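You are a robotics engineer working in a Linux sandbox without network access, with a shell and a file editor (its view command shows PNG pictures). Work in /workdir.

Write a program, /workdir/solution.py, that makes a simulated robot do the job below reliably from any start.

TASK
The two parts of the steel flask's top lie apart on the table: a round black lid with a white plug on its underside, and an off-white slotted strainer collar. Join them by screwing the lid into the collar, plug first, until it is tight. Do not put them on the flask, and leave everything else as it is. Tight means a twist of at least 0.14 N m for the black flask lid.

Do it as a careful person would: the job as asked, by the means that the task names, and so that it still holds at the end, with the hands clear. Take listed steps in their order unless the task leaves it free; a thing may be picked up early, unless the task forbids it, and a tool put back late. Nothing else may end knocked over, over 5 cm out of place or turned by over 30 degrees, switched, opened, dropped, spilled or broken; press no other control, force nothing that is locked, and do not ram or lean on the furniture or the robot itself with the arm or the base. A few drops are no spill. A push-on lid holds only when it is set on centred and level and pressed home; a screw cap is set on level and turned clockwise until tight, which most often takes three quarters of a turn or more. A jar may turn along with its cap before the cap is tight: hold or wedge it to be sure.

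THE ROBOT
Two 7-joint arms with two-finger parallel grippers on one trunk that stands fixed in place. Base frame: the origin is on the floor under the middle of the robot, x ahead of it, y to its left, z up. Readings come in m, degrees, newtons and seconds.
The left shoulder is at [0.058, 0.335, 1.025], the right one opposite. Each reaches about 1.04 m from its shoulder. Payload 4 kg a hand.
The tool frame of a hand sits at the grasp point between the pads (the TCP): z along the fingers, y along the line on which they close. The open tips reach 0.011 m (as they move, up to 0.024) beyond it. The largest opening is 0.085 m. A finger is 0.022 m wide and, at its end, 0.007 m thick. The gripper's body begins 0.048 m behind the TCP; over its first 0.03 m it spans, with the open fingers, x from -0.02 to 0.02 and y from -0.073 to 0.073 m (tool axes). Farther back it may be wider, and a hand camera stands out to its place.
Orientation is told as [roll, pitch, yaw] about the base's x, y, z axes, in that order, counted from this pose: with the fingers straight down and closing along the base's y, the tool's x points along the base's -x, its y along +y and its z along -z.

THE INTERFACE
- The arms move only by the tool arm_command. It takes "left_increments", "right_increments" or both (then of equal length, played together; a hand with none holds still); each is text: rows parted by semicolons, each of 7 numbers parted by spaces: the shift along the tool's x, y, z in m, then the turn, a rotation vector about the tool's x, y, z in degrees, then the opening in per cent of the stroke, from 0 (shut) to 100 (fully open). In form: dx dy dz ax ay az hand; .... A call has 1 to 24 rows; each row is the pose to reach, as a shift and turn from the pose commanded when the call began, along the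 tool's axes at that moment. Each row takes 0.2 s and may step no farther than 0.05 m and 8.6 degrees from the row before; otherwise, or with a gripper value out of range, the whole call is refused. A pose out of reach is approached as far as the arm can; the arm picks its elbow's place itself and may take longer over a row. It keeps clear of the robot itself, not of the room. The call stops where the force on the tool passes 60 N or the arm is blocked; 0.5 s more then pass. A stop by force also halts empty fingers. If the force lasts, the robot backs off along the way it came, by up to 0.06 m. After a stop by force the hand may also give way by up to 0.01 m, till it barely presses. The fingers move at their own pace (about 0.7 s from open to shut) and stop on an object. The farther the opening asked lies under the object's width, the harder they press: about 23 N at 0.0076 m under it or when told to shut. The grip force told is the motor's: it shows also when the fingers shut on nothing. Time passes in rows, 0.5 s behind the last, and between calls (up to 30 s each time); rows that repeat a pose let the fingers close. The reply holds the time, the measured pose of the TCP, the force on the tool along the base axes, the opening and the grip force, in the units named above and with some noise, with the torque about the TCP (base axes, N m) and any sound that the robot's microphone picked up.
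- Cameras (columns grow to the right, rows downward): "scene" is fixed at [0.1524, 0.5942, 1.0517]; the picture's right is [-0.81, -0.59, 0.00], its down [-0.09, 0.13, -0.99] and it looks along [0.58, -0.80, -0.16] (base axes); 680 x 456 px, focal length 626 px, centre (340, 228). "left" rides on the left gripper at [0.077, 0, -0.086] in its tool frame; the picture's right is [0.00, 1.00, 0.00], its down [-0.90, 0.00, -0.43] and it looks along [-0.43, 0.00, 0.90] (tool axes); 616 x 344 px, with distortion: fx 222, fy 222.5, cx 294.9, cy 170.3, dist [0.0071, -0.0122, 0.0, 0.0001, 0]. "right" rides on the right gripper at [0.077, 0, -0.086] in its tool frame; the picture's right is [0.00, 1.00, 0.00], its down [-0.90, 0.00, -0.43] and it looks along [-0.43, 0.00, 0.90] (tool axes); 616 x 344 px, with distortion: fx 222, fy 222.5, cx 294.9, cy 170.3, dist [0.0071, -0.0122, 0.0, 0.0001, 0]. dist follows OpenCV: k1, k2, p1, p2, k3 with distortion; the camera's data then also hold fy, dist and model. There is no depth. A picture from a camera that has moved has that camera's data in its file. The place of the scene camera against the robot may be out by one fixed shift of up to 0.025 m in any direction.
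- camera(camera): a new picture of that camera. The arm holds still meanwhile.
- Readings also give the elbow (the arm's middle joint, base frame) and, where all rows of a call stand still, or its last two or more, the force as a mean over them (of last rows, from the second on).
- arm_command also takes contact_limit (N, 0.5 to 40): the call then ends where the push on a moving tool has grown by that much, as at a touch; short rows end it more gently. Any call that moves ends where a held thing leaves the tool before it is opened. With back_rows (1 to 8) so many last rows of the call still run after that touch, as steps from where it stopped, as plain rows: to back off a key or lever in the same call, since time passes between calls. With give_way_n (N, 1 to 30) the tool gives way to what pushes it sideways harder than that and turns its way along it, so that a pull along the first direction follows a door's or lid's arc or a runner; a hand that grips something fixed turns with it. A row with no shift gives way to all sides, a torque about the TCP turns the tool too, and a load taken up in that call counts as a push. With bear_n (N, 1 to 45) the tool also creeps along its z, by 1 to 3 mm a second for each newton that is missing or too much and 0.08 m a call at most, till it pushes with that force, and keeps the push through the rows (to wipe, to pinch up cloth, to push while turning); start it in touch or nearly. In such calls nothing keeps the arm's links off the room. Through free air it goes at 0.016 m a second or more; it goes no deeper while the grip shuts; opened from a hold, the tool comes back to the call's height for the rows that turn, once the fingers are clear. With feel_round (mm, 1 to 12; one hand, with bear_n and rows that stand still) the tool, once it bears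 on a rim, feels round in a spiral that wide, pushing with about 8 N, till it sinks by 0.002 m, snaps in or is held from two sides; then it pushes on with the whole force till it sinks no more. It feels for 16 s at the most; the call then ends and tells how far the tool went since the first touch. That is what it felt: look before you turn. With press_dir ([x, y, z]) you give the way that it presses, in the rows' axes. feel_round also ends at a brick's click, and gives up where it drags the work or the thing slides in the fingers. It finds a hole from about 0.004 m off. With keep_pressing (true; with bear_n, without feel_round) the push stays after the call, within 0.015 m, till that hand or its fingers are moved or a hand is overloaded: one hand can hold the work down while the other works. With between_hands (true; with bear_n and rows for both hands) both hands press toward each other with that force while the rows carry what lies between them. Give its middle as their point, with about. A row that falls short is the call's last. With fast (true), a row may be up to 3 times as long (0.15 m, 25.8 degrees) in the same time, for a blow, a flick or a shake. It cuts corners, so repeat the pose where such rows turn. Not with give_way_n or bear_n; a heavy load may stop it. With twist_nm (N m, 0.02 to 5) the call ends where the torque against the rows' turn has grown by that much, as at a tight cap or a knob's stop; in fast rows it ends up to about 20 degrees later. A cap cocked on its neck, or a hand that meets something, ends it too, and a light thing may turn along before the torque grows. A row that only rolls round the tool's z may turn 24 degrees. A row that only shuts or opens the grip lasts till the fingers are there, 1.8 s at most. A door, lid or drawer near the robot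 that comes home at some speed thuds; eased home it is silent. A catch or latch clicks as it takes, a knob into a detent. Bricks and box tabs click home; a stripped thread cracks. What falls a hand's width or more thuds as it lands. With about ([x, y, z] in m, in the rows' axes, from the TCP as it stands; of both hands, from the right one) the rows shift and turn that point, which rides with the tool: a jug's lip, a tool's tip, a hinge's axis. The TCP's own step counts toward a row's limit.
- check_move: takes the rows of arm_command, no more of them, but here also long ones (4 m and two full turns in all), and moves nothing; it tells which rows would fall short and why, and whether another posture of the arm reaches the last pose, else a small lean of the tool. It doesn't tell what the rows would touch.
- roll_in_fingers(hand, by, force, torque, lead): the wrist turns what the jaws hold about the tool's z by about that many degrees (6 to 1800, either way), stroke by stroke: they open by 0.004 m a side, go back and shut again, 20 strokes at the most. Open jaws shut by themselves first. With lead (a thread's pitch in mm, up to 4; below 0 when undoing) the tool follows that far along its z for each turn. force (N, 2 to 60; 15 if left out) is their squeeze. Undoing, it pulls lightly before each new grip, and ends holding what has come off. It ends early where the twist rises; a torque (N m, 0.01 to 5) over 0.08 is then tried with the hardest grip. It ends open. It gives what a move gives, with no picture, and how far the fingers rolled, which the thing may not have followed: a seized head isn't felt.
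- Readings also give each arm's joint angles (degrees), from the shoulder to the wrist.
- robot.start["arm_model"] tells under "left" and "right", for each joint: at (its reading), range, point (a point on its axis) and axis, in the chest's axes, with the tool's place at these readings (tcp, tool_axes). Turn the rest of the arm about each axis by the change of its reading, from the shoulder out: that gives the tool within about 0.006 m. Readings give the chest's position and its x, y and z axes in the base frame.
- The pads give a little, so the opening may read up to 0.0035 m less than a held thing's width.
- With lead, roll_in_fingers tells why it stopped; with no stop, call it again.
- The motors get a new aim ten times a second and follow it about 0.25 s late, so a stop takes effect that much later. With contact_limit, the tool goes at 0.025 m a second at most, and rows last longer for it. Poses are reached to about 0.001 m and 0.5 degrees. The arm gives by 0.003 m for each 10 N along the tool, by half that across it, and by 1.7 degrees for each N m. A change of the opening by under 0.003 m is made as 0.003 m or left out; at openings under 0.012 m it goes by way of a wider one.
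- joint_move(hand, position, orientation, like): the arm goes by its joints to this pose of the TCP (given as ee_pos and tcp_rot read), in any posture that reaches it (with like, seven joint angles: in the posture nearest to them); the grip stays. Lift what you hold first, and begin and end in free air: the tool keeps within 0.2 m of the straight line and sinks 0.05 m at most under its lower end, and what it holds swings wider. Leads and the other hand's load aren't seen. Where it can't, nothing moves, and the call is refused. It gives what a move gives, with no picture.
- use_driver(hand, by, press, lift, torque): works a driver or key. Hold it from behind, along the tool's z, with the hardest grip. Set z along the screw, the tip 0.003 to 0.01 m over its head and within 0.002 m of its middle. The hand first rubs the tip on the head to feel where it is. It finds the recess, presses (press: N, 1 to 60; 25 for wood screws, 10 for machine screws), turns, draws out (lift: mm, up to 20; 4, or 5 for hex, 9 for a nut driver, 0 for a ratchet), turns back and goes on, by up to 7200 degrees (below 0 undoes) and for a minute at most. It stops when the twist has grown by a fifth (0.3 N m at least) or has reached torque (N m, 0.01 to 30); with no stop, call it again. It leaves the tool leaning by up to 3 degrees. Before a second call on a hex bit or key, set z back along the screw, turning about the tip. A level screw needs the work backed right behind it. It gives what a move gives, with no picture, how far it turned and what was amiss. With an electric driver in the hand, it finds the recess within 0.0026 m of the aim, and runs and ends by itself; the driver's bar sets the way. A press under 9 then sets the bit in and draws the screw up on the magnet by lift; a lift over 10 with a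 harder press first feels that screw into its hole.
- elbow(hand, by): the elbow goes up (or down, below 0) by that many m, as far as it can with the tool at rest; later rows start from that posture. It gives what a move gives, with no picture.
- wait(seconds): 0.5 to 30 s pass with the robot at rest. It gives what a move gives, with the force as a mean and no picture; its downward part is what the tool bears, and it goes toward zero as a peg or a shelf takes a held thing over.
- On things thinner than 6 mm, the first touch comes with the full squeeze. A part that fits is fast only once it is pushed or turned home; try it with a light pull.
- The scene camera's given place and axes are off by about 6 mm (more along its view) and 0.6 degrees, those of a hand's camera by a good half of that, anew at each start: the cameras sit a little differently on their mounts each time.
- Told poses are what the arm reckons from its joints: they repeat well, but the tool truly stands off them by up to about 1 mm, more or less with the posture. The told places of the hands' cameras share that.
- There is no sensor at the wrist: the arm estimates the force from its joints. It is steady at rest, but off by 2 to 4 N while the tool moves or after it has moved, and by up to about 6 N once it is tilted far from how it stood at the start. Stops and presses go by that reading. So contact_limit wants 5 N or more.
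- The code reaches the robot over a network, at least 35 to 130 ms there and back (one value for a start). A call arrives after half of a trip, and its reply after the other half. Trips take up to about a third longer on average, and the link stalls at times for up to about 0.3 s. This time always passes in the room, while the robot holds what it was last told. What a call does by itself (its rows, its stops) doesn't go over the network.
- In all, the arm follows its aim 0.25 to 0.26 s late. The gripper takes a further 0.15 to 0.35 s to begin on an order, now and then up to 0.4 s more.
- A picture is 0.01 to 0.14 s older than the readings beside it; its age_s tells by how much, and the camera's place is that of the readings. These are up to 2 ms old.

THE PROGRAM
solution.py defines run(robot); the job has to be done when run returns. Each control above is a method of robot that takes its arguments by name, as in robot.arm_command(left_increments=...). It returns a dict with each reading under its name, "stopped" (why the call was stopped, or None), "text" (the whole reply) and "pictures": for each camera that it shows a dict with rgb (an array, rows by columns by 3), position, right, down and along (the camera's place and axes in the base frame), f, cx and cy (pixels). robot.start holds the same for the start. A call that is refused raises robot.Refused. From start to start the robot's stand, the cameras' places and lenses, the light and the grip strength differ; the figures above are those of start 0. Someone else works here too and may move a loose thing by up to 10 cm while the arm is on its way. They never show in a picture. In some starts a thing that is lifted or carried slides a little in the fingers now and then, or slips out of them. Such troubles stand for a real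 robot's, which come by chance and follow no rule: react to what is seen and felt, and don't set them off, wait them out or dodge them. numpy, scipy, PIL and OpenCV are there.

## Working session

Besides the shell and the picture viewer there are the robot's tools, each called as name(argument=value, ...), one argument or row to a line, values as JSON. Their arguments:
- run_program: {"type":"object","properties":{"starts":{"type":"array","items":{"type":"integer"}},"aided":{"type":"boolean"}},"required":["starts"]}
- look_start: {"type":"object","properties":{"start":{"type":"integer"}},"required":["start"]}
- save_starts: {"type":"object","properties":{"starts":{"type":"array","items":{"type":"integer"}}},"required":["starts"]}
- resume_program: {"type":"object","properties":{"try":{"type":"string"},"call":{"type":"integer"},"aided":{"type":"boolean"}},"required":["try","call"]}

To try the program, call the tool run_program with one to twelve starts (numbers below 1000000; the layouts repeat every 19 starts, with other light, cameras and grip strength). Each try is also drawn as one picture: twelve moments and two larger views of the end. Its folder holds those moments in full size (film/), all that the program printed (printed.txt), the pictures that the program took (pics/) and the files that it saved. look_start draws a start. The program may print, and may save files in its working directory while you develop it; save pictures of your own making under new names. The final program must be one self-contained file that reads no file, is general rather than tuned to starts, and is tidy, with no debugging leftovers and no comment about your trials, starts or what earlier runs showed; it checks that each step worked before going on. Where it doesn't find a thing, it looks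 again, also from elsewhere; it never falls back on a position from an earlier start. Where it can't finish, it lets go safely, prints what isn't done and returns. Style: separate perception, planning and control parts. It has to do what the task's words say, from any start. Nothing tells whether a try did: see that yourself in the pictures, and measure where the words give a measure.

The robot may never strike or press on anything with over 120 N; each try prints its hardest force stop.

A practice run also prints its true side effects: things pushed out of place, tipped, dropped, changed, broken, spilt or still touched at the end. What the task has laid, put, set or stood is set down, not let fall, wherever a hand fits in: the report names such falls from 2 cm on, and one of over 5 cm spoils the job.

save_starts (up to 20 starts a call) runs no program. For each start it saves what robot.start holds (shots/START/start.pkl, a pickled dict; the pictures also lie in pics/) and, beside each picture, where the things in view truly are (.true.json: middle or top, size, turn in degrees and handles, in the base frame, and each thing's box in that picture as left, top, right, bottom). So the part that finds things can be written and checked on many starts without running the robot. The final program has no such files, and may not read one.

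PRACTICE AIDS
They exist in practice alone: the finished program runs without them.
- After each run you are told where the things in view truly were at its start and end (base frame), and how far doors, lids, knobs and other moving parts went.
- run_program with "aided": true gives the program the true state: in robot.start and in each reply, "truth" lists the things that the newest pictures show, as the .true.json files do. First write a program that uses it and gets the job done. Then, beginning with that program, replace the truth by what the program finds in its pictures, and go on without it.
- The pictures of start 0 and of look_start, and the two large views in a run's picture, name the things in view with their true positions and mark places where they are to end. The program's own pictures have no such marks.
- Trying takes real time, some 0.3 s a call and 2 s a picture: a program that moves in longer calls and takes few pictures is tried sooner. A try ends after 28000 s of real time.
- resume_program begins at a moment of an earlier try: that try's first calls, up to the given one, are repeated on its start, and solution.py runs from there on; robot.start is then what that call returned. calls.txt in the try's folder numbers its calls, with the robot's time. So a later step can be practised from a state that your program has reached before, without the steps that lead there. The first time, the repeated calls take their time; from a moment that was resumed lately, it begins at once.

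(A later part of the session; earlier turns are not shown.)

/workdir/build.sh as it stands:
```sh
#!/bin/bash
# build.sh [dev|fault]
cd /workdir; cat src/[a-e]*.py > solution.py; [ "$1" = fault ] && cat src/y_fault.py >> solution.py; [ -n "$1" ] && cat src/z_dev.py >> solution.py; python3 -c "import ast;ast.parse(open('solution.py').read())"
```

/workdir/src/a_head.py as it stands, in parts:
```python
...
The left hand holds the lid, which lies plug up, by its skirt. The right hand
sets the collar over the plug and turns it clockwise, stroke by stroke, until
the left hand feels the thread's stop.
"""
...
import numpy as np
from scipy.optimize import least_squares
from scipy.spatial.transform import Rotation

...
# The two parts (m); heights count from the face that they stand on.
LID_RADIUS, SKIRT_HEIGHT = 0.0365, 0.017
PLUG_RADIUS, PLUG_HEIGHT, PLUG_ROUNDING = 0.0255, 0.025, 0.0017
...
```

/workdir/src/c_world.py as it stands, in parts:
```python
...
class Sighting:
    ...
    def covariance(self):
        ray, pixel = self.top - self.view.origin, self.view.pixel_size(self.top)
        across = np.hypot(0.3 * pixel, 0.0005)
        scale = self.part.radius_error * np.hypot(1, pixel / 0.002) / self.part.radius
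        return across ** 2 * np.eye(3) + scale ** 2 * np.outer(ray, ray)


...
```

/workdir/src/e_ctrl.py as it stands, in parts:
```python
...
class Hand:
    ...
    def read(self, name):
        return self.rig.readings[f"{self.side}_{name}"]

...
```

```bash
cd /workdir && cat src/c_world.py src/d_plan.py
```

```text
@dataclass(frozen=True)
class Part:
    """How a part is recognised by its round top."""
    name: str
    height: float
    radius: float
    spot: object
    fit: object
    sure_score: float
    radius_error: float


LID = Part("lid", PLUG_HEIGHT - PLUG_ROUNDING, PLUG_RADIUS, spot_plug, fit_plug, 0.45, 0.0007)
COLLAR = Part("collar", COLLAR_HEIGHT, COLLAR_RADIUS, spot_rim, fit_rim, 0.18, 0.0003)


@dataclass
class Sighting:
    """The middle of a part's top as one picture shows it."""
    part: Part
    view: View
    top: np.ndarray
    score: float
    share: float

    @property
    def fits(self):
        return self.share >= 0.5

    @property
    def sure(self):
        return self.fits and self.score >= self.part.sure_score

    @property
    def clean(self):
        return self.score >= 0.5 * self.part.sure_score and self.share >= 0.8

    def covariance(self):
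        ray, pixel = self.top - self.view.origin, self.view.pixel_size(self.top)
        across = np.hypot(0.3 * pixel, 0.0005)
        scale = self.part.radius_error * np.hypot(1, pixel / 0.002) / self.part.radius
        return across ** 2 * np.eye(3) + scale ** 2 * np.outer(ray, ray)


def sight(part, view, guess, reach):
    """The best match for a part whose top is at the guess's height and within reach of it."""
    score, top = part.spot(view, guess, guess[2], reach)
    if score <= 0:
        return Sighting(part, view, top, 0.0, 0.0)
    top, share = part.fit(view, top)
    return Sighting(part, view, top, score, share)


def sight_at_any_height(part, view):
    """The best match for a part anywhere below the camera."""
    drops = 0.18 * 1.1 ** np.arange(13)
    guesses = [view.origin + drop * np.array([*view.axes[:2, 2], -1.0]) for drop in drops]
    return max((sight(part, view, guess, drop) for guess, drop in zip(guesses, drops)),
               key=lambda seen: seen.score * seen.share)


class World:
    """A Kalman filter of the cameras' mounting errors, the table's height and the parts' places."""

    MOUNT = {"left": 0, "right": 6}
    TABLE = 12
    PLACE = {"lid": 13, "collar": 16}

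    def __init__(self):
        mount, place = [0.0025, 0.0025, 0.0045] + [0.004] * 3, [10.0, 10.0, 0.0]
        self.covariance = np.diag(np.square(2 * mount + [10.0] + 2 * place))
        self.state = np.zeros(len(self.covariance))

    @property
    def table(self):
        return self.state[self.TABLE]

    @property
    def table_error(self):
        return np.sqrt(self.covariance[self.TABLE, self.TABLE])

    def view(self, hand, picture):
        mount = self.state[self.MOUNT[hand]:][:6]
        return View(hand, picture, mount[:3], mount[3:])

    def place(self, part):
        """The middle of the face that the part stands on."""
        return self.state[self.PLACE[part.name]:][:3] + self.table * UP

    def top(self, part):
        return self.place(part) + part.height * UP

    def forget(self, part, lifted=False):
        """Allows for the part having been moved over the table, or also off its surface."""
        index = self.PLACE[part.name]
        self.covariance[index:index + 3, index:index + 3] += np.diag([1.0, 1.0, float(lifted)])

    def _update(self, error, model, noise):
        spread = model @ self.covariance @ model.T + noise
        if error @ np.linalg.solve(spread, error) > 20:
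            return False
        gain = self.covariance @ model.T @ np.linalg.inv(spread)
        keep = np.eye(len(self.state)) - gain @ model
        self.state = self.state + gain @ error
        self.covariance = keep @ self.covariance @ keep.T + gain @ noise @ gain.T
        return True

    def accept(self, seen):
        """Takes in a sighting, unless it contradicts what is known."""
        mount, index = self.MOUNT[seen.view.hand], self.PLACE[seen.part.name]
        model = np.zeros((3, len(self.state)))
        model[:, mount:mount + 3] = -seen.view.axes
        model[:, mount + 3:mount + 6] = np.cross(seen.top - seen.view.origin, seen.view.axes.T).T
        model[:, index:index + 3] = np.eye(3)
        model[2, self.TABLE] = 1
        return self._update(seen.top - self.top(seen.part), model, seen.covariance())

    def accept_grip(self, part, pose):
        """Takes in that closing fingers have pushed a part to the middle between them."""
        index, across = self.PLACE[part.name], pose.axes[:2, 1]
        self.covariance[index:index + 2, index:index + 2] += 0.01 ** 2 * np.outer(across, across) + 0.002 ** 2 * np.eye(2)
        model = np.zeros((1, len(self.state)))
        model[0, index:index + 2] = across
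        error = np.array([(pose.position - self.place(part))[:2] @ across])
        self._update(error, model, np.array([[0.0008 ** 2]]))


# ------------------------------------------------------------------ planning

SHOULDERS = {"left": np.array([0.058, 0.335, 1.025]), "right": np.array([0.058, -0.335, 1.025])}
ARM_REACH, WRIST_TO_TCP = 0.728, 0.31
FINGER_WIDTH = 0.022
CAMERA_PLACE, CAMERA_AXIS = np.array([0.077, 0.0, -0.086]), np.array([-0.43, 0.0, 0.903])

# A hand's azimuth points from its fingers to its wrist; its lean counts from upright.
HOLD_AZIMUTH, HOLD_LEAN, HOLD_HEIGHT = 85, 64, 0.003
TURN_LEAN, TURN_HEIGHT = 45, 0.024
STROKE = 24
CARRY_HEIGHT, CRUISE_HEIGHT = 0.034, 0.26
GATE_DISTANCE = 0.08

# Joint angles that leave every joint room for the work.
POSTURES = {"left": [-20, 60, -25, 65, -35, 90, 110], "right": [-5, 50, -35, 75, -15, 45, 80]}

# Stations high over the work (x, y, azimuth, lean): out of the other hand's way, and to look from.
STATION_HEIGHT = 1.04
HOMES = {"left": (0.62, 0.32, 85, 60), "right": (0.62, -0.26, 255, 45)}
LOOKOUTS = {"left": [HOMES["left"], (0.70, 0.20, 110, 45), (0.55, 0.20, 100, 30), (0.65, 0.42, 110, 35)],
            "right": [(0.64, -0.12, 255, 45), (0.72, -0.05, 255, 45), (0.58, 0.05, 255, 40),
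                      (0.50, -0.15, 255, 25), HOMES["right"]]}
SURVEY_VIEWS = [(150, 25), (85, 0)]


@dataclass
class Pose:
    """A place of the TCP, with the tool's axes as columns."""
    position: np.ndarray
    axes: np.ndarray

    def moved(self, offset):
        return Pose(self.position + offset, self.axes)

    def at_height(self, height):
        return Pose(np.append(self.position[:2], height), self.axes)

    def turned(self, rotation, about):
        """Turned round a point by a rotation vector in degrees."""
        matrix = Rotation.from_rotvec(rotation, degrees=True).as_matrix()
        return Pose(about + matrix @ (self.position - about), matrix @ self.axes)

    def to_base(self, point):
        return self.position + self.axes @ point

    def to_tool(self, point):
        return self.axes.T @ (point - self.position)

    def way_to(self, other):
        """The shift and the turn (degrees) to another pose, in this pose's axes."""
        turn = Rotation.from_matrix(self.axes.T @ other.axes).as_rotvec(degrees=True)
        return self.to_tool(other.position), turn


def leaning_axes(azimuth, lean):
    """Tool axes with level finger travel and the camera on the upper side."""
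    back, lean = heading(azimuth), np.radians(lean)
    x = UP * np.sin(lean) - back * np.cos(lean)
    z = -UP * np.cos(lean) - back * np.sin(lean)
    return np.column_stack([x, np.cross(z, x), z])


def fingertip_reach(opening):
    """How far the fingertips stand beyond the TCP at an opening."""
    return np.sqrt(0.057 ** 2 - (opening / 2 - 0.0047) ** 2) - 0.0314


def grip_pose(place, height, azimuth, lean, width):
    """The grip across an upright round thing with the fingers' lowest corners at a height on it."""
    axes = leaning_axes(azimuth, lean)
    corner = place + height * UP + 0.0015 * heading(azimuth)
    return Pose(corner + axes[:, 0] * FINGER_WIDTH / 2 - axes[:, 2] * fingertip_reach(width), axes)


def lid_grip(place, azimuth):
    return grip_pose(place, HOLD_HEIGHT, azimuth, HOLD_LEAN, 2 * LID_RADIUS)


def collar_grip(place, azimuth):
    return grip_pose(place, TURN_HEIGHT, azimuth, TURN_LEAN, 2 * COLLAR_RADIUS)


def overreach(hand, pose):
    """The level shift by which a pose lies beyond the arm's reach."""
    arm = pose.position - WRIST_TO_TCP * pose.axes[:, 2] - SHOULDERS[hand]
    share = np.sqrt(ARM_REACH ** 2 - arm[2] ** 2) / np.hypot(arm[0], arm[1])
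    return max(1 - share, 0) * np.append(arm[:2], 0)


def reachable(hand, pose):
    return not overreach(hand, pose).any()


def drawn_in(hand, pose):
    """The pose, drawn toward the shoulder as far as the arm's reach demands."""
    return pose.moved(-overreach(hand, pose))


def station(hand, x, y, azimuth, lean):
    return drawn_in(hand, Pose(np.array([x, y, STATION_HEIGHT]), leaning_axes(azimuth, lean)))


def viewpoint(hand, target, azimuth, lean):
    """A pose from which the hand's camera looks at a point."""
    axes = leaning_axes(azimuth, lean)
    return drawn_in(hand, Pose(target - axes @ (CAMERA_PLACE + 0.26 * CAMERA_AXIS), axes))


def lookouts(hand, near=None):
    """Poses to search from; the first one overlooks the likeliest place, if there is one."""
    places = LOOKOUTS[hand]
    if near is not None:
        azimuth, lean = HOMES[hand][2:]
        places = [(*viewpoint(hand, near, azimuth, lean).position[:2], azimuth, lean)] + places
    return [station(hand, *place) for place in places]


def nearest_first(azimuths, wanted):
    return sorted(azimuths, key=lambda azimuth: abs(azimuth - wanted))


def plan_work(lid):
    """The place nearest to the lid at which the hands reach it from opposite sides, and the left one's azimuth."""
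    for shift in np.arange(0, 0.15, 0.005):
        place = lid - [shift, 0, 0]
        for azimuth in nearest_first(range(70, 121, 3), HOLD_AZIMUTH):
            ends = [collar_grip(place + SEAT_HEIGHT * UP, azimuth + 180 + side * STROKE / 2) for side in (-1, 1)]
            if reachable("left", lid_grip(place, azimuth)) and all(reachable("right", end) for end in ends):
                return place, azimuth
    raise Trouble("the lid is out of both hands' reach")


def plan_hold(lid, wanted):
    """The left hand's azimuth for taking the lid."""
    for azimuth in nearest_first(range(70, 151, 3), wanted):
        if reachable("left", lid_grip(lid, azimuth)):
            return azimuth
    raise Trouble("the lid is out of reach")


def crowding(place, azimuth, obstacles):
    """How much of the obstacles stands in the oval that the open right hand covers at a grip."""
    behind, beside = (obstacles - place) @ heading(azimuth), (obstacles - place) @ heading(azimuth + 90)
    return np.maximum(1 - ((behind - 0.035) / 0.075) ** 2 - (beside / 0.105) ** 2, 0).sum()


def plan_pick(collar, lid, turn_azimuth, obstacles):
    """The right hand's azimuth for taking the collar; at the lid it keeps opposite the left hand."""
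    if np.linalg.norm(collar - lid) < LID_RADIUS + COLLAR_RADIUS:
        return turn_azimuth
    azimuths = [azimuth for azimuth in nearest_first(range(200, 301, 5), turn_azimuth - 10)
                if reachable("right", collar_grip(collar, azimuth))]
    if not azimuths:
        raise Trouble("the collar is out of reach")
    return min(azimuths, key=lambda azimuth: round(crowding(collar, azimuth, obstacles)))
```

```bash
cd /workdir && cat src/e_ctrl.py
```

```text
# ------------------------------------------------------------------- control

OPEN, LOOSE, SHUT = 100, 88, 0
TOUCH_FORCE = 7.0
TIGHT_TWIST = 0.4
TURN_STEP, LEAST_TURN, MOST_TURN = 1.5, 200, 560
ATTEMPTS = 6
FINGERS_DOWN = np.diag([-1.0, 1.0, -1.0])


class Rig:
    """The robot and its newest readings."""

    def __init__(self, robot):
        self.robot = robot
        self.readings = dict(robot.start)

    def call(self, control, **arguments):
        try:
            reply = getattr(self.robot, control)(**arguments)
        except self.robot.Refused as refusal:
            raise Trouble(f"the robot refused a call: {refusal}") from refusal
        self.readings.update(reply)
        return reply


class Hand:
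    """One arm with its gripper and camera."""

    def __init__(self, rig, side):
        self.rig, self.side, self.opening = rig, side, OPEN
        self.lifted_from = None

    def read(self, name):
        return self.rig.readings[f"{self.side}_{name}"]

    @property
    def pose(self):
        axes = Rotation.from_euler("xyz", self.read("tcp_rot"), degrees=True).as_matrix() @ FINGERS_DOWN
        return Pose(np.array(self.read("ee_pos")), axes)

    def picture(self):
        return self.rig.call("camera", camera=self.side)["pictures"][self.side]

    def holds(self, radius):
        return self.opening == SHUT and abs(self.read("opening") - 2 * radius) < 0.006

    def _rows(self, ways):
        text = "; ".join(" ".join(f"{value:.5f}" for value in (*shift, *turn, self.opening)) for shift, turn in ways)
        return {f"{self.side}_increments": text}

    def play(self, ways, **options):
        """Runs shifts and turns from the present pose; tells whether the call was stopped."""
        return bool(self.rig.call("arm_command", **self._rows(ways), **options)["stopped"])

    def grip(self, opening):
        self.opening = opening
        self.play([(np.zeros(3), np.zeros(3))])

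    def is_at(self, target, distance, degrees):
        shift, turn = self.pose.way_to(target)
        return np.linalg.norm(shift) < distance and np.linalg.norm(turn) < degrees

    def glide(self, target, step, **options):
        """Goes straight toward a pose; tells whether it was stopped."""
        for _ in range(4):
            shift, turn = self.pose.way_to(target)
            count = max(1, int(np.ceil(max(np.linalg.norm(shift) / step, np.linalg.norm(turn) / 7))))
            stopped = self.play([(shift * i / count, turn * i / count) for i in range(1, min(count, 24) + 1)],
                                **options)
            if stopped or count <= 24:
                break
        return stopped

    def move(self, target, step=0.03, **options):
        """Goes straight to a pose through free air."""
        if self.is_at(target, 0.0004, 0.4):
            return
        if self.glide(target, step, **options):
            raise Trouble(f"the {self.side} hand was stopped on its way")
        if not self.is_at(target, 0.006, 4):
            raise Trouble(f"the {self.side} hand fell short of a pose")

    def lower(self, depth, step):
        """Goes slowly down, till it touches something at the most; gives the depth that was left."""
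        target = self.pose.moved(-depth * UP)
        self.glide(target, step, contact_limit=TOUCH_FORCE)
        return self.pose.position[2] - target.position[2]

    def rise_to(self, height):
        if self.pose.position[2] < height - 0.005:
            self.glide(drawn_in(self.side, self.pose.at_height(height)), 0.03)

    def go_home(self):
        """Rises, and goes by the joints out of the other hand's way, into the working posture."""
        self.rise_to(STATION_HEIGHT)
        home = station(self.side, *HOMES[self.side])
        angles = Rotation.from_matrix(home.axes @ FINGERS_DOWN).as_euler("xyz", degrees=True)
        self.rig.call("joint_move", hand=self.side, position=home.position.tolist(),
                      orientation=angles.tolist(), like=POSTURES[self.side])
        self.move(home)

    def travel(self, target, cruise):
        """Rises to a safe height, crosses, and comes down to a pose; tells whether that was in reach."""
        self.rise_to(cruise)
        corners = [drawn_in(self.side, target.at_height(max(cruise, target.position[2]))), target]
        ways = [self.pose.way_to(corner) for corner in corners]
        if "fall short" in self.rig.call("check_move", **self._rows(ways))["text"]:
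            return False
        for corner in corners:
            self.move(corner)
        return True

    def screw(self, axis, degrees, **options):
        """Turns clockwise round an upright axis, bearing lightly on the thread; gives the degrees turned."""
        start = self.pose
        count = int(np.ceil(abs(degrees) / TURN_STEP))
        sink = THREAD_PITCH * degrees / 360 + 0.0007 * abs(degrees) / STROKE
        self.play([start.way_to(start.turned(-UP * degrees * i / count, axis).moved(-UP * sink * i / count))
                   for i in range(1, count + 1)], **options)
        return -float(start.axes @ start.way_to(self.pose)[1] @ UP)

    def lift(self, height):
        self.lifted_from = self.pose
        self.move(self.pose.moved(height * UP), 0.012)

    def set_down(self, height):
        self.lower(height + 0.001, 0.003)
        self.lifted_from = None

    def let_go(self):
        """Opens the fingers, after setting a lifted part down where it was taken."""
        if self.lifted_from and self.read("opening") > 0.02:
            height = self.pose.position[2] - self.lifted_from.position[2]
            self.glide(self.lifted_from.moved(height * UP), 0.015)
            self.set_down(height)
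        self.lifted_from = None
        self.grip(OPEN)


def attempt(step, recover):
    """Does a step, and after each failure recovers and tries it again."""
    for count in range(1, ATTEMPTS + 1):
        try:
            if count > 1:
                recover()
            return step()
        except Trouble as trouble:
            if count == ATTEMPTS:
                raise
            print(f"Trying again: {trouble}.")


class Job:
    """The steps of the task."""

    def __init__(self, robot):
        self.rig = Rig(robot)
        self.left, self.right = Hand(self.rig, "left"), Hand(self.rig, "right")
        self.world = World()
        self.obstacles = np.empty((0, 3))
        self.hold_azimuth = HOLD_AZIMUTH
        self.turned = 0.0

    @property
    def cruise(self):
        return self.world.table + CRUISE_HEIGHT

    @property
    def turn_azimuth(self):
        return self.hold_azimuth + 180

    def do(self):
        attempt(self.survey, self.clear_hands)
        attempt(self.hold_lid, self.find_lid_again)
        twist = attempt(self.join, self.find_collar_again)
        self.clear_hands()
        self.search(COLLAR, [self.right], self.world.top(LID))
        if np.linalg.norm((self.world.place(COLLAR) - self.world.place(LID))[:2]) > 0.02:
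            raise Trouble("the parts did not stay where they were let go")
        print(f"Done: tight after {self.turned:.0f} degrees, at a twist of {twist:.2f} N m.")

    def clear_hands(self):
        for hand in (self.right, self.left):
            hand.let_go()
            hand.go_home()

    # Looking

    def locate(self, part, hand, picture, reach=0.13):
        """Looks for a part in a picture, also where it may have been moved to."""
        seen = sight(part, self.world.view(hand.side, picture), self.world.top(part), reach)
        if not seen.sure:
            return False
        if self.world.accept(seen):
            return True
        self.world.forget(part)
        return self.world.accept(seen)

    def confirm(self, part, hand, picture):
        """Refines the estimates if a part shows cleanly where it is expected."""
        seen = sight(part, self.world.view(hand.side, picture), self.world.top(part), 0.025)
        if seen.clean:
            self.world.accept(seen)

    def search(self, part, hands, near=None):
        """Looks for a part from one lookout after another; gives the hand and the picture that found it."""
        self.world.forget(part)
        for hand in hands:
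            for lookout in lookouts(hand.side, near):
                if hand.travel(lookout, STATION_HEIGHT):
                    picture = hand.picture()
                    seen = sight_at_any_height(part, self.world.view(hand.side, picture))
                    if seen.sure and self.world.accept(seen):
                        hand.go_home()
                        return hand, picture
            hand.go_home()
        raise Trouble(f"the {part.name} is not to be seen")

    def survey(self):
        """Finds both parts, and looks at them from several sides to calibrate the cameras."""
        self.world = World()
        for hand in (self.left, self.right):
            hand.rise_to(STATION_HEIGHT)
        for hand in (self.left, self.right):
            hand.go_home()
        shots = [self.search(LID, [self.left, self.right]), self.search(COLLAR, [self.right, self.left])]
        self.confirm(LID, *shots[-1])
        for azimuth, lean in SURVEY_VIEWS:
            if self.left.travel(viewpoint("left", self.world.top(LID), azimuth, lean), self.cruise):
                shots.append((self.left, self.left.picture()))
                self.locate(LID, *shots[-1])
                self.confirm(COLLAR, *shots[-1])
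        for hand in (self.right, self.left):
            for part in (LID, COLLAR):
                self.confirm(part, hand, self.rig.robot.start["pictures"][hand.side])
        if self.world.table_error > 0.003:
            raise Trouble("the table's height is unsure")
        views = [self.world.view(hand.side, picture) for hand, picture in shots]
        self.obstacles = tall_things(views, self.world.place(COLLAR))

    def find_lid_again(self):
        self.left.let_go()
        self.search(LID, [self.left, self.right], self.world.top(LID))

    def find_collar_again(self):
        self.right.let_go()
        self.search(COLLAR, [self.right], self.world.top(COLLAR))
        if not self.left.holds(LID_RADIUS):
            self.find_lid_again()
            self.hold_lid()

    def collar_is_on(self):
        offset = self.world.place(COLLAR) - self.world.place(LID)
        return np.hypot(offset[0], offset[1]) < 0.008 and offset[2] < (SEAT_HEIGHT + PLUG_HEIGHT) / 2

    # Gripping

    def go_over(self, hand, pose):
        if not hand.travel(drawn_in(hand.side, pose.moved(0.10 * UP)), self.cruise):
            raise Trouble(f"the {hand.side} arm cannot reach a pose")

    def check_in_place(self, hand, part):
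        before = self.world.place(part)
        if not self.locate(part, hand, hand.picture()):
            raise Trouble(f"the {part.name} is not where it was")
        if np.linalg.norm(self.world.place(part) - before) > 0.012:
            raise Trouble(f"the {part.name} has been moved")

    def take(self, hand, part, grip_at, radius):
        """Comes down on a part, checking on the way that it is still there, and grips it."""
        hover = 0.045
        self.go_over(hand, grip_at(self.world.place(part)))
        for _ in range(2):
            self.check_in_place(hand, part)
            hand.move(grip_at(self.world.place(part)).moved(hover * UP))
        short = hand.lower(hover, 0.005)
        if short > 0.005:
            raise Trouble(f"the {hand.side} hand met something over the {part.name}")
        if short > 0.001:
            hand.move(hand.pose.moved(0.0015 * UP))
        self.check_in_place(hand, part)
        hand.grip(SHUT)
        if not hand.holds(radius):
            raise Trouble(f"the {hand.side} hand missed the {part.name}")
        self.world.accept_grip(part, hand.pose)

    def hold_lid(self):
        """Grips the lid by its skirt, and draws it nearer if the right hand could not work there."""
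        left = self.left
        azimuth = plan_hold(self.world.place(LID), plan_work(self.world.place(LID))[1])
        self.take(left, LID, lambda place: lid_grip(place, azimuth), LID_RADIUS)
        place, self.hold_azimuth = plan_work(self.world.place(LID))
        if left.is_at(lid_grip(place, self.hold_azimuth), 0.008, 4):
            return
        left.lift(0.008)
        left.move(lid_grip(place, self.hold_azimuth).moved(0.008 * UP), 0.005)
        left.set_down(0.008)
        self.world.forget(LID)
        if not (self.locate(LID, left, left.picture()) and left.holds(LID_RADIUS)):
            raise Trouble("the lid slipped out")

    # Setting the collar on

    def join(self):
        """Takes the collar, sets it on the lid unless it is there already, and screws it tight."""
        self.sight_plug()
        azimuth = plan_pick(self.world.place(COLLAR), self.world.place(LID), self.turn_azimuth, self.obstacles)
        self.take(self.right, COLLAR, lambda place: collar_grip(place, azimuth), COLLAR_RADIUS)
        if not self.collar_is_on():
            self.set_on()
        return self.tighten()

    def sight_plug(self):
        """Looks at the held lid with the camera that will guide the collar."""
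        self.go_over(self.right, collar_grip(self.world.place(LID), self.turn_azimuth))
        self.confirm(LID, self.right, self.right.picture())

    def collar_in_hand(self, expected):
        """The middle of the held collar's rim in tool axes, and the collar's axis."""
        view, pose = self.world.view("right", self.right.picture()), self.right.pose
        if not self.right.holds(COLLAR_RADIUS):
            raise Trouble("the collar slipped out")
        seen = sight(COLLAR, view, pose.to_base(expected), 0.02)
        if not seen.fits:
            raise Trouble("the collar does not sit right in the fingers")
        return pose.to_tool(seen.top), collar_axis(view, seen.top)

    def line_up(self, rim, aim):
        """Brings the held collar upright, with its foot at a point; gives where its rim is in tool axes."""
        for _ in range(4):
            rim, axis = self.collar_in_hand(rim)
            pose = self.right.pose
            tilt = np.degrees(np.cross(axis, UP)) @ pose.axes[:, 1]
            righting = pose.axes[:, 1] * tilt * (abs(tilt) > 3)
            foot = pose.to_base(rim) - COLLAR_HEIGHT * Rotation.from_rotvec(-righting, degrees=True).apply(UP)
            if np.linalg.norm(aim - foot) < 0.0012 and not righting.any():
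                break
            self.right.move(pose.turned(righting, foot).moved(aim - foot), 0.012)
        return rim

    def set_on(self):
        """Carries the collar to the lid from the side away from the left hand, and lowers it over the plug."""
        right, lid = self.right, self.world.place(LID)
        rim = right.pose.to_tool(self.world.top(COLLAR))
        self.world.forget(COLLAR, lifted=True)
        right.lift(CARRY_HEIGHT)
        gate = lid + GATE_DISTANCE * heading(self.turn_azimuth) + CARRY_HEIGHT * UP
        right.move(collar_grip(gate, self.turn_azimuth), 0.015)
        hover = PLUG_HEIGHT + 0.007
        for nudge in [np.zeros(3), *(0.0025 * compass(4))]:
            rim = self.line_up(rim, lid + nudge + hover * UP)
            depth = hover - SEAT_HEIGHT + 0.004
            short = right.lower(depth, 0.002)
            if not right.holds(COLLAR_RADIUS):
                raise Trouble("the collar slipped out")
            if short < 0.004 + (PLUG_HEIGHT - SEAT_HEIGHT) / 2:
                right.lifted_from, self.turned = None, 0.0
                return
            right.move(right.pose.moved((depth - short) * UP), 0.005)
        raise Trouble("the collar does not go over the plug")

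    # Screwing

    def twist(self):
        """The clockwise twist between the hands, with their readings' offset."""
        return (self.right.read("ft_torque")[2] - self.left.read("ft_torque")[2]) / 2

    def regrip(self, side):
        """Takes the seated collar anew at the start (1) or end (-1) of a clockwise stroke."""
        self.right.grip(LOOSE)
        sunk = THREAD_PITCH * np.clip(self.turned / 360, 0, 1)
        seat = self.world.place(LID) + (SEAT_HEIGHT - sunk) * UP
        self.right.move(collar_grip(seat, self.turn_azimuth + side * STROKE / 2))
        unloaded = self.twist()
        self.right.grip(SHUT)
        if not (self.right.holds(COLLAR_RADIUS) and self.left.holds(LID_RADIUS)):
            raise Trouble("a part has left the fingers")
        return unloaded

    def tighten(self):
        """Turns the collar till two strokes in a row end at a firm stop; gives the twist there."""
        lid, idle, stops = self.world.place(LID), [], 0
        while stops < 2:
            if self.turned > MOST_TURN:
                raise Trouble("the thread does not come to a stop")
            unloaded = self.regrip(1)
            offset = np.median(idle[-7:] or [unloaded])
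            swept = self.right.screw(lid, STROKE, twist_nm=TIGHT_TWIST)
            for _ in range(int((STROKE - swept) / TURN_STEP)):
                if self.twist() - offset >= TIGHT_TWIST:
                    break
                swept += self.right.screw(lid, TURN_STEP)
            twist = self.twist() - offset
            self.turned += swept
            if twist >= TIGHT_TWIST:
                stops += 1
            else:
                stops = 0
                idle.append(self.twist())
            self.note(f"{swept:.0f}:{twist:.2f}")
        if self.turned < LEAST_TURN:
            self.back_off()
            raise Trouble("the collar jammed before the thread's end")
        return twist

    def back_off(self):
        """Undoes the turns made so far, and a little more."""
        for _ in range(int(self.turned / STROKE) + 2):
            self.regrip(-1)
            self.turned += self.right.screw(self.world.place(LID), -STROKE, twist_nm=2 * TIGHT_TWIST)
        self.turned = 0.0

    def note(self, text):
        pass


def run(robot):
    job = Job(robot)
    try:
        job.do()
    except Trouble as trouble:
        print(f"Not done: the lid is not screwed tight into the collar, because {trouble}.")
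        with suppress(Trouble):
            job.clear_hands()
```

```bash
cd /workdir && ls -d */ && ls -d runs/* 2>/dev/null | tail -8; find . -maxdepth 2 -name '*022*' | head; cat src/y_fault.py src/z_dev.py
```

```text
old/
pics/
runs/
shots/
src/
start0/
runs/021_start50
runs/021_start52
runs/022_start45
runs/022_start46
runs/022_start47
runs/022_start48
runs/022_start49
runs/022_start50
./runs/022_start48
./runs/022_start50
./runs/022_start46
./runs/022_start49
./runs/022_start47
./runs/022_start45


# ======== fault injection, dev only
_FAULT={.515:('lid',(.085,-.03)),.481:('collar',(.055,-.01)),.495:('lid',(.05,.0)),.458:('collar',(.02,-.095)),.508:('collar',(.06,.06)),.560:('lid',(.06,-.06))}
_base=run
def run(robot):
    key=round(robot.start['left_ee_pos'][0],3); kind,arg=_FAULT.get(key,(None,None)); print('FAULT',kind,arg)
    done=[]
    def drop(job,offset,height):
        r=job.right; r.glide(collar_grip(job.world.place(LID)+[offset[0],offset[1],height],job.turn_azimuth),.012)
        r.grip(OPEN); r.grip(SHUT)
    if kind=='drop':
        f=Job.line_up
        def g(self,rim,aim):
            if not done: done.append(1); drop(self,arg,CARRY_HEIGHT)
            return f(self,rim,aim)
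        Job.line_up=g
    if kind=='tilt':
        f=Hand.lift
        def g(self,h):
            if not done:
                done.append(1); p=self.pose; self.grip(OPEN); self.move(p.turned(p.axes[:,1]*arg[0],p.position+p.axes[:,2]*.01).moved(UP*arg[1])); self.grip(SHUT)
                f(self,h); self.move(p.moved(h*UP)); return
            f(self,h)
        Hand.lift=g
    if kind=='undo':
        f=Job.clear_hands
        def g(self):
            z=self.regrip(-1); out=[]; a=0
            for i in range(24):
                a+=self.right.screw(self.world.place(LID),-1.0); out.append('%.0f:%.2f'%(a,self.twist()))
            print('undo',round(z,2),' '.join(out)); robot.camera(camera='right'); c,l=robot.t('collar'),robot.t('black'); print('rel',(l[2]-c[2])%360)
            z=self.regrip(-1); out=[]
            for i in range(10):
                a+=self.right.screw(self.world.place(LID),-2.0); out.append('%.0f:%.2f'%(a,self.twist()))
            print('undo2',' '.join(out))
            f(self)
        Job.clear_hands=g
    if kind in('lid','collar'):
        import copy
        f=Job.survey
        def g(self):
            f(self); w=copy.deepcopy(self.world); d=np.r_[arg,0]
            if kind=='lid':
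                h=self.left; p=w.place(LID); self.take(h,LID,lambda q:lid_grip(q,85),LID_RADIUS); to=lid_grip(p+d,plan_hold(p+d,85))
            else:
                self.left.go_home(); h=self.right; p=w.place(COLLAR); self.take(h,COLLAR,lambda q:collar_grip(q,255),COLLAR_RADIUS); to=collar_grip(p+d,plan_pick(p+d,w.place(LID),265,self.obstacles))
            h.lift(.01); h.move(to.moved(.01*UP),.008); h.set_down(.01); h.let_go(); h.go_home(); self.world=w; print('shifted at',len(robot.log))
        Job.survey=g
    _base(robot)


# ======== dev only
import pickle as _pk
_run=run
class _Spy:
    def __init__(s,robot):
        s.r=robot; s.start=robot.start; s.Refused=robot.Refused; s.n=0; s.truth={}; s.log=[]; s.held=False; s.hook=None; s.see(robot.start,None); s.first=dict(s.truth)
        _pk.dump({k:v for k,v in robot.start.items()},open('start.pkl','wb'))
    def see(s,r,cam):
        for a in r.get('truth',[]):
            n=a['name']; c=np.array(a['centre'])
            if cam and n in s.truth and np.linalg.norm(c-s.truth[n][0])>0.012 and not ('collar' in n and s.held): print('MOVED',len(s.log),n,s.truth[n][0],c,a.get('tilt'))
            s.truth[n]=(c,a.get('tilt'),a.get('yaw'))
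    def __getattr__(s,name):
        def f(**k):
            r=getattr(s.r,name)(**k)
            if 'right_opening' in r: s.held=.05<r['right_opening']<.08
            s.log.append((name,k,{a:b for a,b in r.items() if a not in('pictures','truth')}))
            if name=='camera':
                s.n+=1; s.see(r,k['camera'])
                t={n:(list(v[0]),v[1],v[2]) for m,v in s.truth.items() for n in('collar','black') if n in m}
                _pk.dump(dict(pic=r['pictures'][k['camera']],cam=k['camera'],truth=t,all=r.get('truth'),call=len(s.log)),open(f'shot{s.n:02d}_x.pkl','wb'))
                if k['camera']=='right' and s.held and 'collar' in t:
                    R=Rotation.from_euler('xyz',s.last['right_tcp_rot'],degrees=True).as_matrix()@FINGERS_DOWN
                    o=R.T@(np.array(t['collar'][0])-s.last['right_ee_pos'])*1000
                    if np.linalg.norm(o-[-14,0,21.5])>4.5 or t['collar'][1]<177: print('INHAND',len(s.log),o.round(),t['collar'][1])
            if name=='arm_command':
                s.last=r
                for h in('left','right'):
                    if np.linalg.norm(r[h+'_contact_force'])>14: print('FORCE',len(s.log),h,r[h+'_contact_force'])
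            if name=='check_move' and 'fall short' in r['text']: print('SHORT',len(s.log),r['text'][:100])
            if r.get('stopped') and 'changed by' not in r['stopped'] and 'twist' not in r['stopped'] and 'torque' not in r['stopped']: print('STOP',len(s.log),r['stopped'][:90])
            return r
        return f
    def t(s,n): return [v for m,v in s.truth.items() if n in m][0]
def run(robot):
    spy=_Spy(robot); notes=[]
    Job.note=lambda self,t: notes.append(t)
    def wrap(name):
        f=getattr(Job,name)
        def g(self,*a,**k):
            try: return f(self,*a,**k)
            finally:
                if spy.truth:
                    if name in('set_on','tighten'): spy.camera(camera='right')
                    w=self.world; e=lambda p,n:'%.1f,%.1f'%tuple((w.place(p)-spy.t(n)[0])[:2]*1000)
                    c,l=spy.t('collar'),spy.t('black')
                    if name=='survey': print(name,len(spy.log),'T%.1f+-%.1f'%((w.table-.74)*1000,w.table_error*1000),'lid',e(LID,'black'),'col',e(COLLAR,'collar'))
                    elif name=='hold_lid': print(name,len(spy.log),'lid',e(LID,'black'),self.left.read('finger_force'),self.left.pose.position[2])
                    else: print(name,len(spy.log),'T%.1f'%((w.table-.74)*1000),'lid',e(LID,'black'),'c-l %.0f,%.0f,%.0f'%tuple((c[0]-l[0])*1000),c[1],l[1],'rel',(l[2]-c[2])%360)
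        setattr(Job,name,g)
    for n in('survey','hold_lid','set_on','tighten'): wrap(n)
    try: _run(spy)
    finally:
        print(len(notes),' '.join(notes[-4:])); _pk.dump(spy.log,open('log.pkl','wb'))
```

```bash
cd /workdir; ls runs/022_start50 runs/022_start50/film; cat runs/022_start50/printed.txt; python3 - <<'E'
import pickle,glob,numpy as np
for f in sorted(glob.glob('runs/022_start50/shot*_x.pkl')):
    d=pickle.load(open(f,'rb'))
    print(f[-10:],d['cam'],d['call'],[(a['name'][:10],np.round(a['centre'],3).tolist(),a.get('yaw')) for a in d['all'] or [] if any(k in a['name'] for k in('tooth','black','collar'))])
E
```

```text
runs/022_start50:
calls.txt
film
film.png
log.pkl
pics
printed.txt
shot01_x.pkl
shot02_x.pkl
shot03_x.pkl
shot04_x.pkl
shot05_x.pkl
shot06_x.pkl
shot07_x.pkl
shot08_x.pkl
shot09_x.pkl
shot10_x.pkl
shot11_x.pkl
shot12_x.pkl
shot13_x.pkl
shot14_x.pkl
shot15_x.pkl
shot16_x.pkl
shot17_x.pkl
shot18_x.pkl
shot19_x.pkl
shot20_x.pkl
shot21_x.pkl
shot22_x.pkl
shot23_x.pkl
solution.py
start.pkl

runs/022_start50/film:
00_0s.png
01_17s.png
02_41s.png
03_57s.png
04_76s.png
05_94s.png
06_119s.png
07_144s.png
08_170s.png
09_203s.png
10_254s.png
11_291s.png
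FAULT lid (0.06, -0.06)
survey 24 T-1.1+-0.9 lid -0.2,-0.4 col -0.6,0.6
shifted at 41
MOVED 45 black flask lid [0.694 0.078 0.752] [0.756 0.017 0.753] 179
hold_lid 45 lid 0.7,-1.0 0.1 0.8593
Trying again: the lid has been moved.
hold_lid 66 lid -8.6,-4.8 26.6 0.7591
INHAND 85 [-15.  -0.  27.] 180
INHAND 87 [-15.   0.  26.] 180
INHAND 89 [-15.  -0.  27.] 180
INHAND 91 [-16.   0.  27.] 179
set_on 91 T0.2 lid -1.4,-1.0 c-l 0,-1,21 179 179 rel 2.0
tighten 185 T0.2 lid 5.6,-3.0 c-l 0,0,16 179 179 rel 2.0
Done: tight after 369 degrees, at a twist of 0.75 N m.
17 24:0.05 24:0.14 9:0.49 4:0.75
ot01_x.pkl left 8 [('white stra', [0.736, -0.052, 0.758], -90.0), ('black flas', [0.694, 0.078, 0.752], -90.0)]
ot02_x.pkl right 14 [('white stra', [0.736, -0.052, 0.758], -90.0), ('used tooth', [0.697, 0.002, 0.741], -114.0), ('black flas', [0.694, 0.078, 0.752], -90.0)]
ot03_x.pkl left 19 [('white stra', [0.736, -0.052, 0.758], -90.0), ('black flas', [0.694, 0.078, 0.752], -90.0), ('used tooth', [0.697, 0.002, 0.741], -114.0)]
ot04_x.pkl left 24 [('white stra', [0.736, -0.052, 0.758], -90.0), ('black flas', [0.694, 0.078, 0.752], -90.0), ('used tooth', [0.697, 0.002, 0.741], -114.0)]
ot05_x.pkl left 29 [('white stra', [0.736, -0.052, 0.758], -90.0), ('black flas', [0.694, 0.078, 0.752], -90.0), ('used tooth', [0.697, 0.002, 0.741], -114.0)]
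ot06_x.pkl left 31 [('white stra', [0.736, -0.052, 0.758], -90.0), ('black flas', [0.694, 0.078, 0.752], -90.0), ('used tooth', [0.697, 0.002, 0.741], -114.0)]
ot07_x.pkl left 33 [('white stra', [0.736, -0.052, 0.758], -90.0), ('black flas', [0.694, 0.078, 0.752], -90.0), ('used tooth', [0.697, 0.002, 0.741], -114.0)]
ot08_x.pkl left 45 [('white stra', [0.736, -0.052, 0.758], -90.0), ('black flas', [0.756, 0.017, 0.753], -88.0), ('used tooth', [0.696, 0.003, 0.741], -111.0)]
ot09_x.pkl left 50 [('white stra', [0.736, -0.052, 0.758], -90.0), ('black flas', [0.756, 0.017, 0.753], -88.0), ('used tooth', [0.696, 0.003, 0.741], -111.0)]
ot10_x.pkl left 56 [('white stra', [0.736, -0.052, 0.758], -90.0), ('black flas', [0.756, 0.017, 0.753], -88.0), ('used tooth', [0.696, 0.003, 0.741], -111.0)]
ot11_x.pkl left 58 [('white stra', [0.736, -0.052, 0.758], -90.0), ('black flas', [0.756, 0.017, 0.753], -88.0), ('used tooth', [0.696, 0.003, 0.741], -111.0)]
ot12_x.pkl left 61 [('white stra', [0.736, -0.052, 0.758], -90.0), ('black flas', [0.756, 0.017, 0.753], -88.0), ('used tooth', [0.696, 0.003, 0.741], -111.0)]
ot13_x.pkl left 66 []
ot14_x.pkl right 70 []
ot15_x.pkl right 75 []
ot16_x.pkl right 77 []
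ot17_x.pkl right 81 []
ot18_x.pkl right 85 [('white stra', [0.74, -0.063, 0.79], -90.0), ('black flas', [0.747, 0.015, 0.753], -90.0), ('used tooth', [0.696, 0.003, 0.741], -111.0)]
ot19_x.pkl right 87 [('white stra', [0.748, 0.013, 0.791], -90.0), ('black flas', [0.747, 0.015, 0.753], -90.0), ('used tooth', [0.696, 0.003, 0.741], -111.0)]
ot20_x.pkl right 89 [('white stra', [0.747, 0.014, 0.793], -90.0), ('black flas', [0.747, 0.015, 0.753], -90.0), ('used tooth', [0.696, 0.003, 0.741], -111.0)]
ot21_x.pkl right 91 [('white stra', [0.748, 0.014, 0.774], -92.0), ('black flas', [0.748, 0.015, 0.753], -90.0), ('used tooth', [0.696, 0.003, 0.741], -111.0)]
ot22_x.pkl right 185 [('white stra', [0.741, 0.017, 0.77], -95.0), ('black flas', [0.741, 0.017, 0.754], -93.0), ('used tooth', [0.702, 0.0, 0.741], -88.0)]
ot23_x.pkl right 197 [('white stra', [0.744, 0.017, 0.77], -94.0), ('black flas', [0.744, 0.017, 0.753], -92.0), ('used tooth', [0.703, -0.002, 0.741], -83.0)]
```

```bash
cd /workdir && cp -r src old/src_v3 && python3 - <<'E'
import re
def sub(f,a,b):
    s=open(f).read(); assert a in s,(f,a); open(f,'w').write(s.replace(a,b))
sub('src/a_head.py','from scipy.optimize import least_squares\n','')
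sub('src/a_head.py','LID_RADIUS, SKIRT_HEIGHT = 0.0365, 0.017','LID_RADIUS = 0.0365')
sub('src/a_head.py','''sets the collar over the plug and turns it clockwise, stroke by stroke, until
the left hand feels the thread's stop.''','''sets the collar over the plug and turns it clockwise, stroke by stroke, until
the twist between the hands shows that the thread is tight.''')
sub('src/e_ctrl.py','''            self.note(f"{swept:.0f}:{twist:.2f}")
''','')
sub('src/e_ctrl.py','''
    def note(self, text):
        pass
''','')
sub('src/c_world.py','''        self.covariance[index:index + 2, index:index + 2] += 0.01 ** 2 * np.outer(across, across) + 0.002 ** 2 * np.eye(2)
''','''        push = 0.01 ** 2 * np.outer(across, across) + 0.002 ** 2 * np.eye(2)
        self.covariance[index:index + 2, index:index + 2] += push
''')
E
./build.sh; python3 -m pyflakes solution.py 2>&1 | head; awk 'length>118{print FILENAME": "FNR": "length}' solution.py; grep -n least_squares solution.py
python3 - <<'E'
import re,pickle,glob,collections
s=open('/workdir/solution.py').read()
for n in sorted(set(re.findall(r'\b[A-Z][A-Z_]{2,}\b',s))|set(re.findall(r'def (\w+)',s))):
    if len(re.findall(r'\b'+n+r'\b',s))<2: print('once',n)
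c=collections.Counter()
for f in glob.glob('/workdir/runs/0[12]*/log.pkl'):
    try: L=pickle.load(open(f,'rb'))
    except Exception: continue
    for e in L:
        r=e[-1]
        if isinstance(r,dict):
            for k in r:
                if 'sound' in k or 'heard' in k: c[(f.split('/')[-2],k,str(r[k])[:60])]+=1
            t=r.get('text','')
            for w in('crack','thud','click'):
                if w in t: c[(f.split('/')[-2],w)]+=1
print(c)
E
```

```text
python3.13: No module named pyflakes
once BORDER_CONSTANT
once BORDER_REPLICATE
once WARP_INVERSE_MAP
once run
Counter()
```

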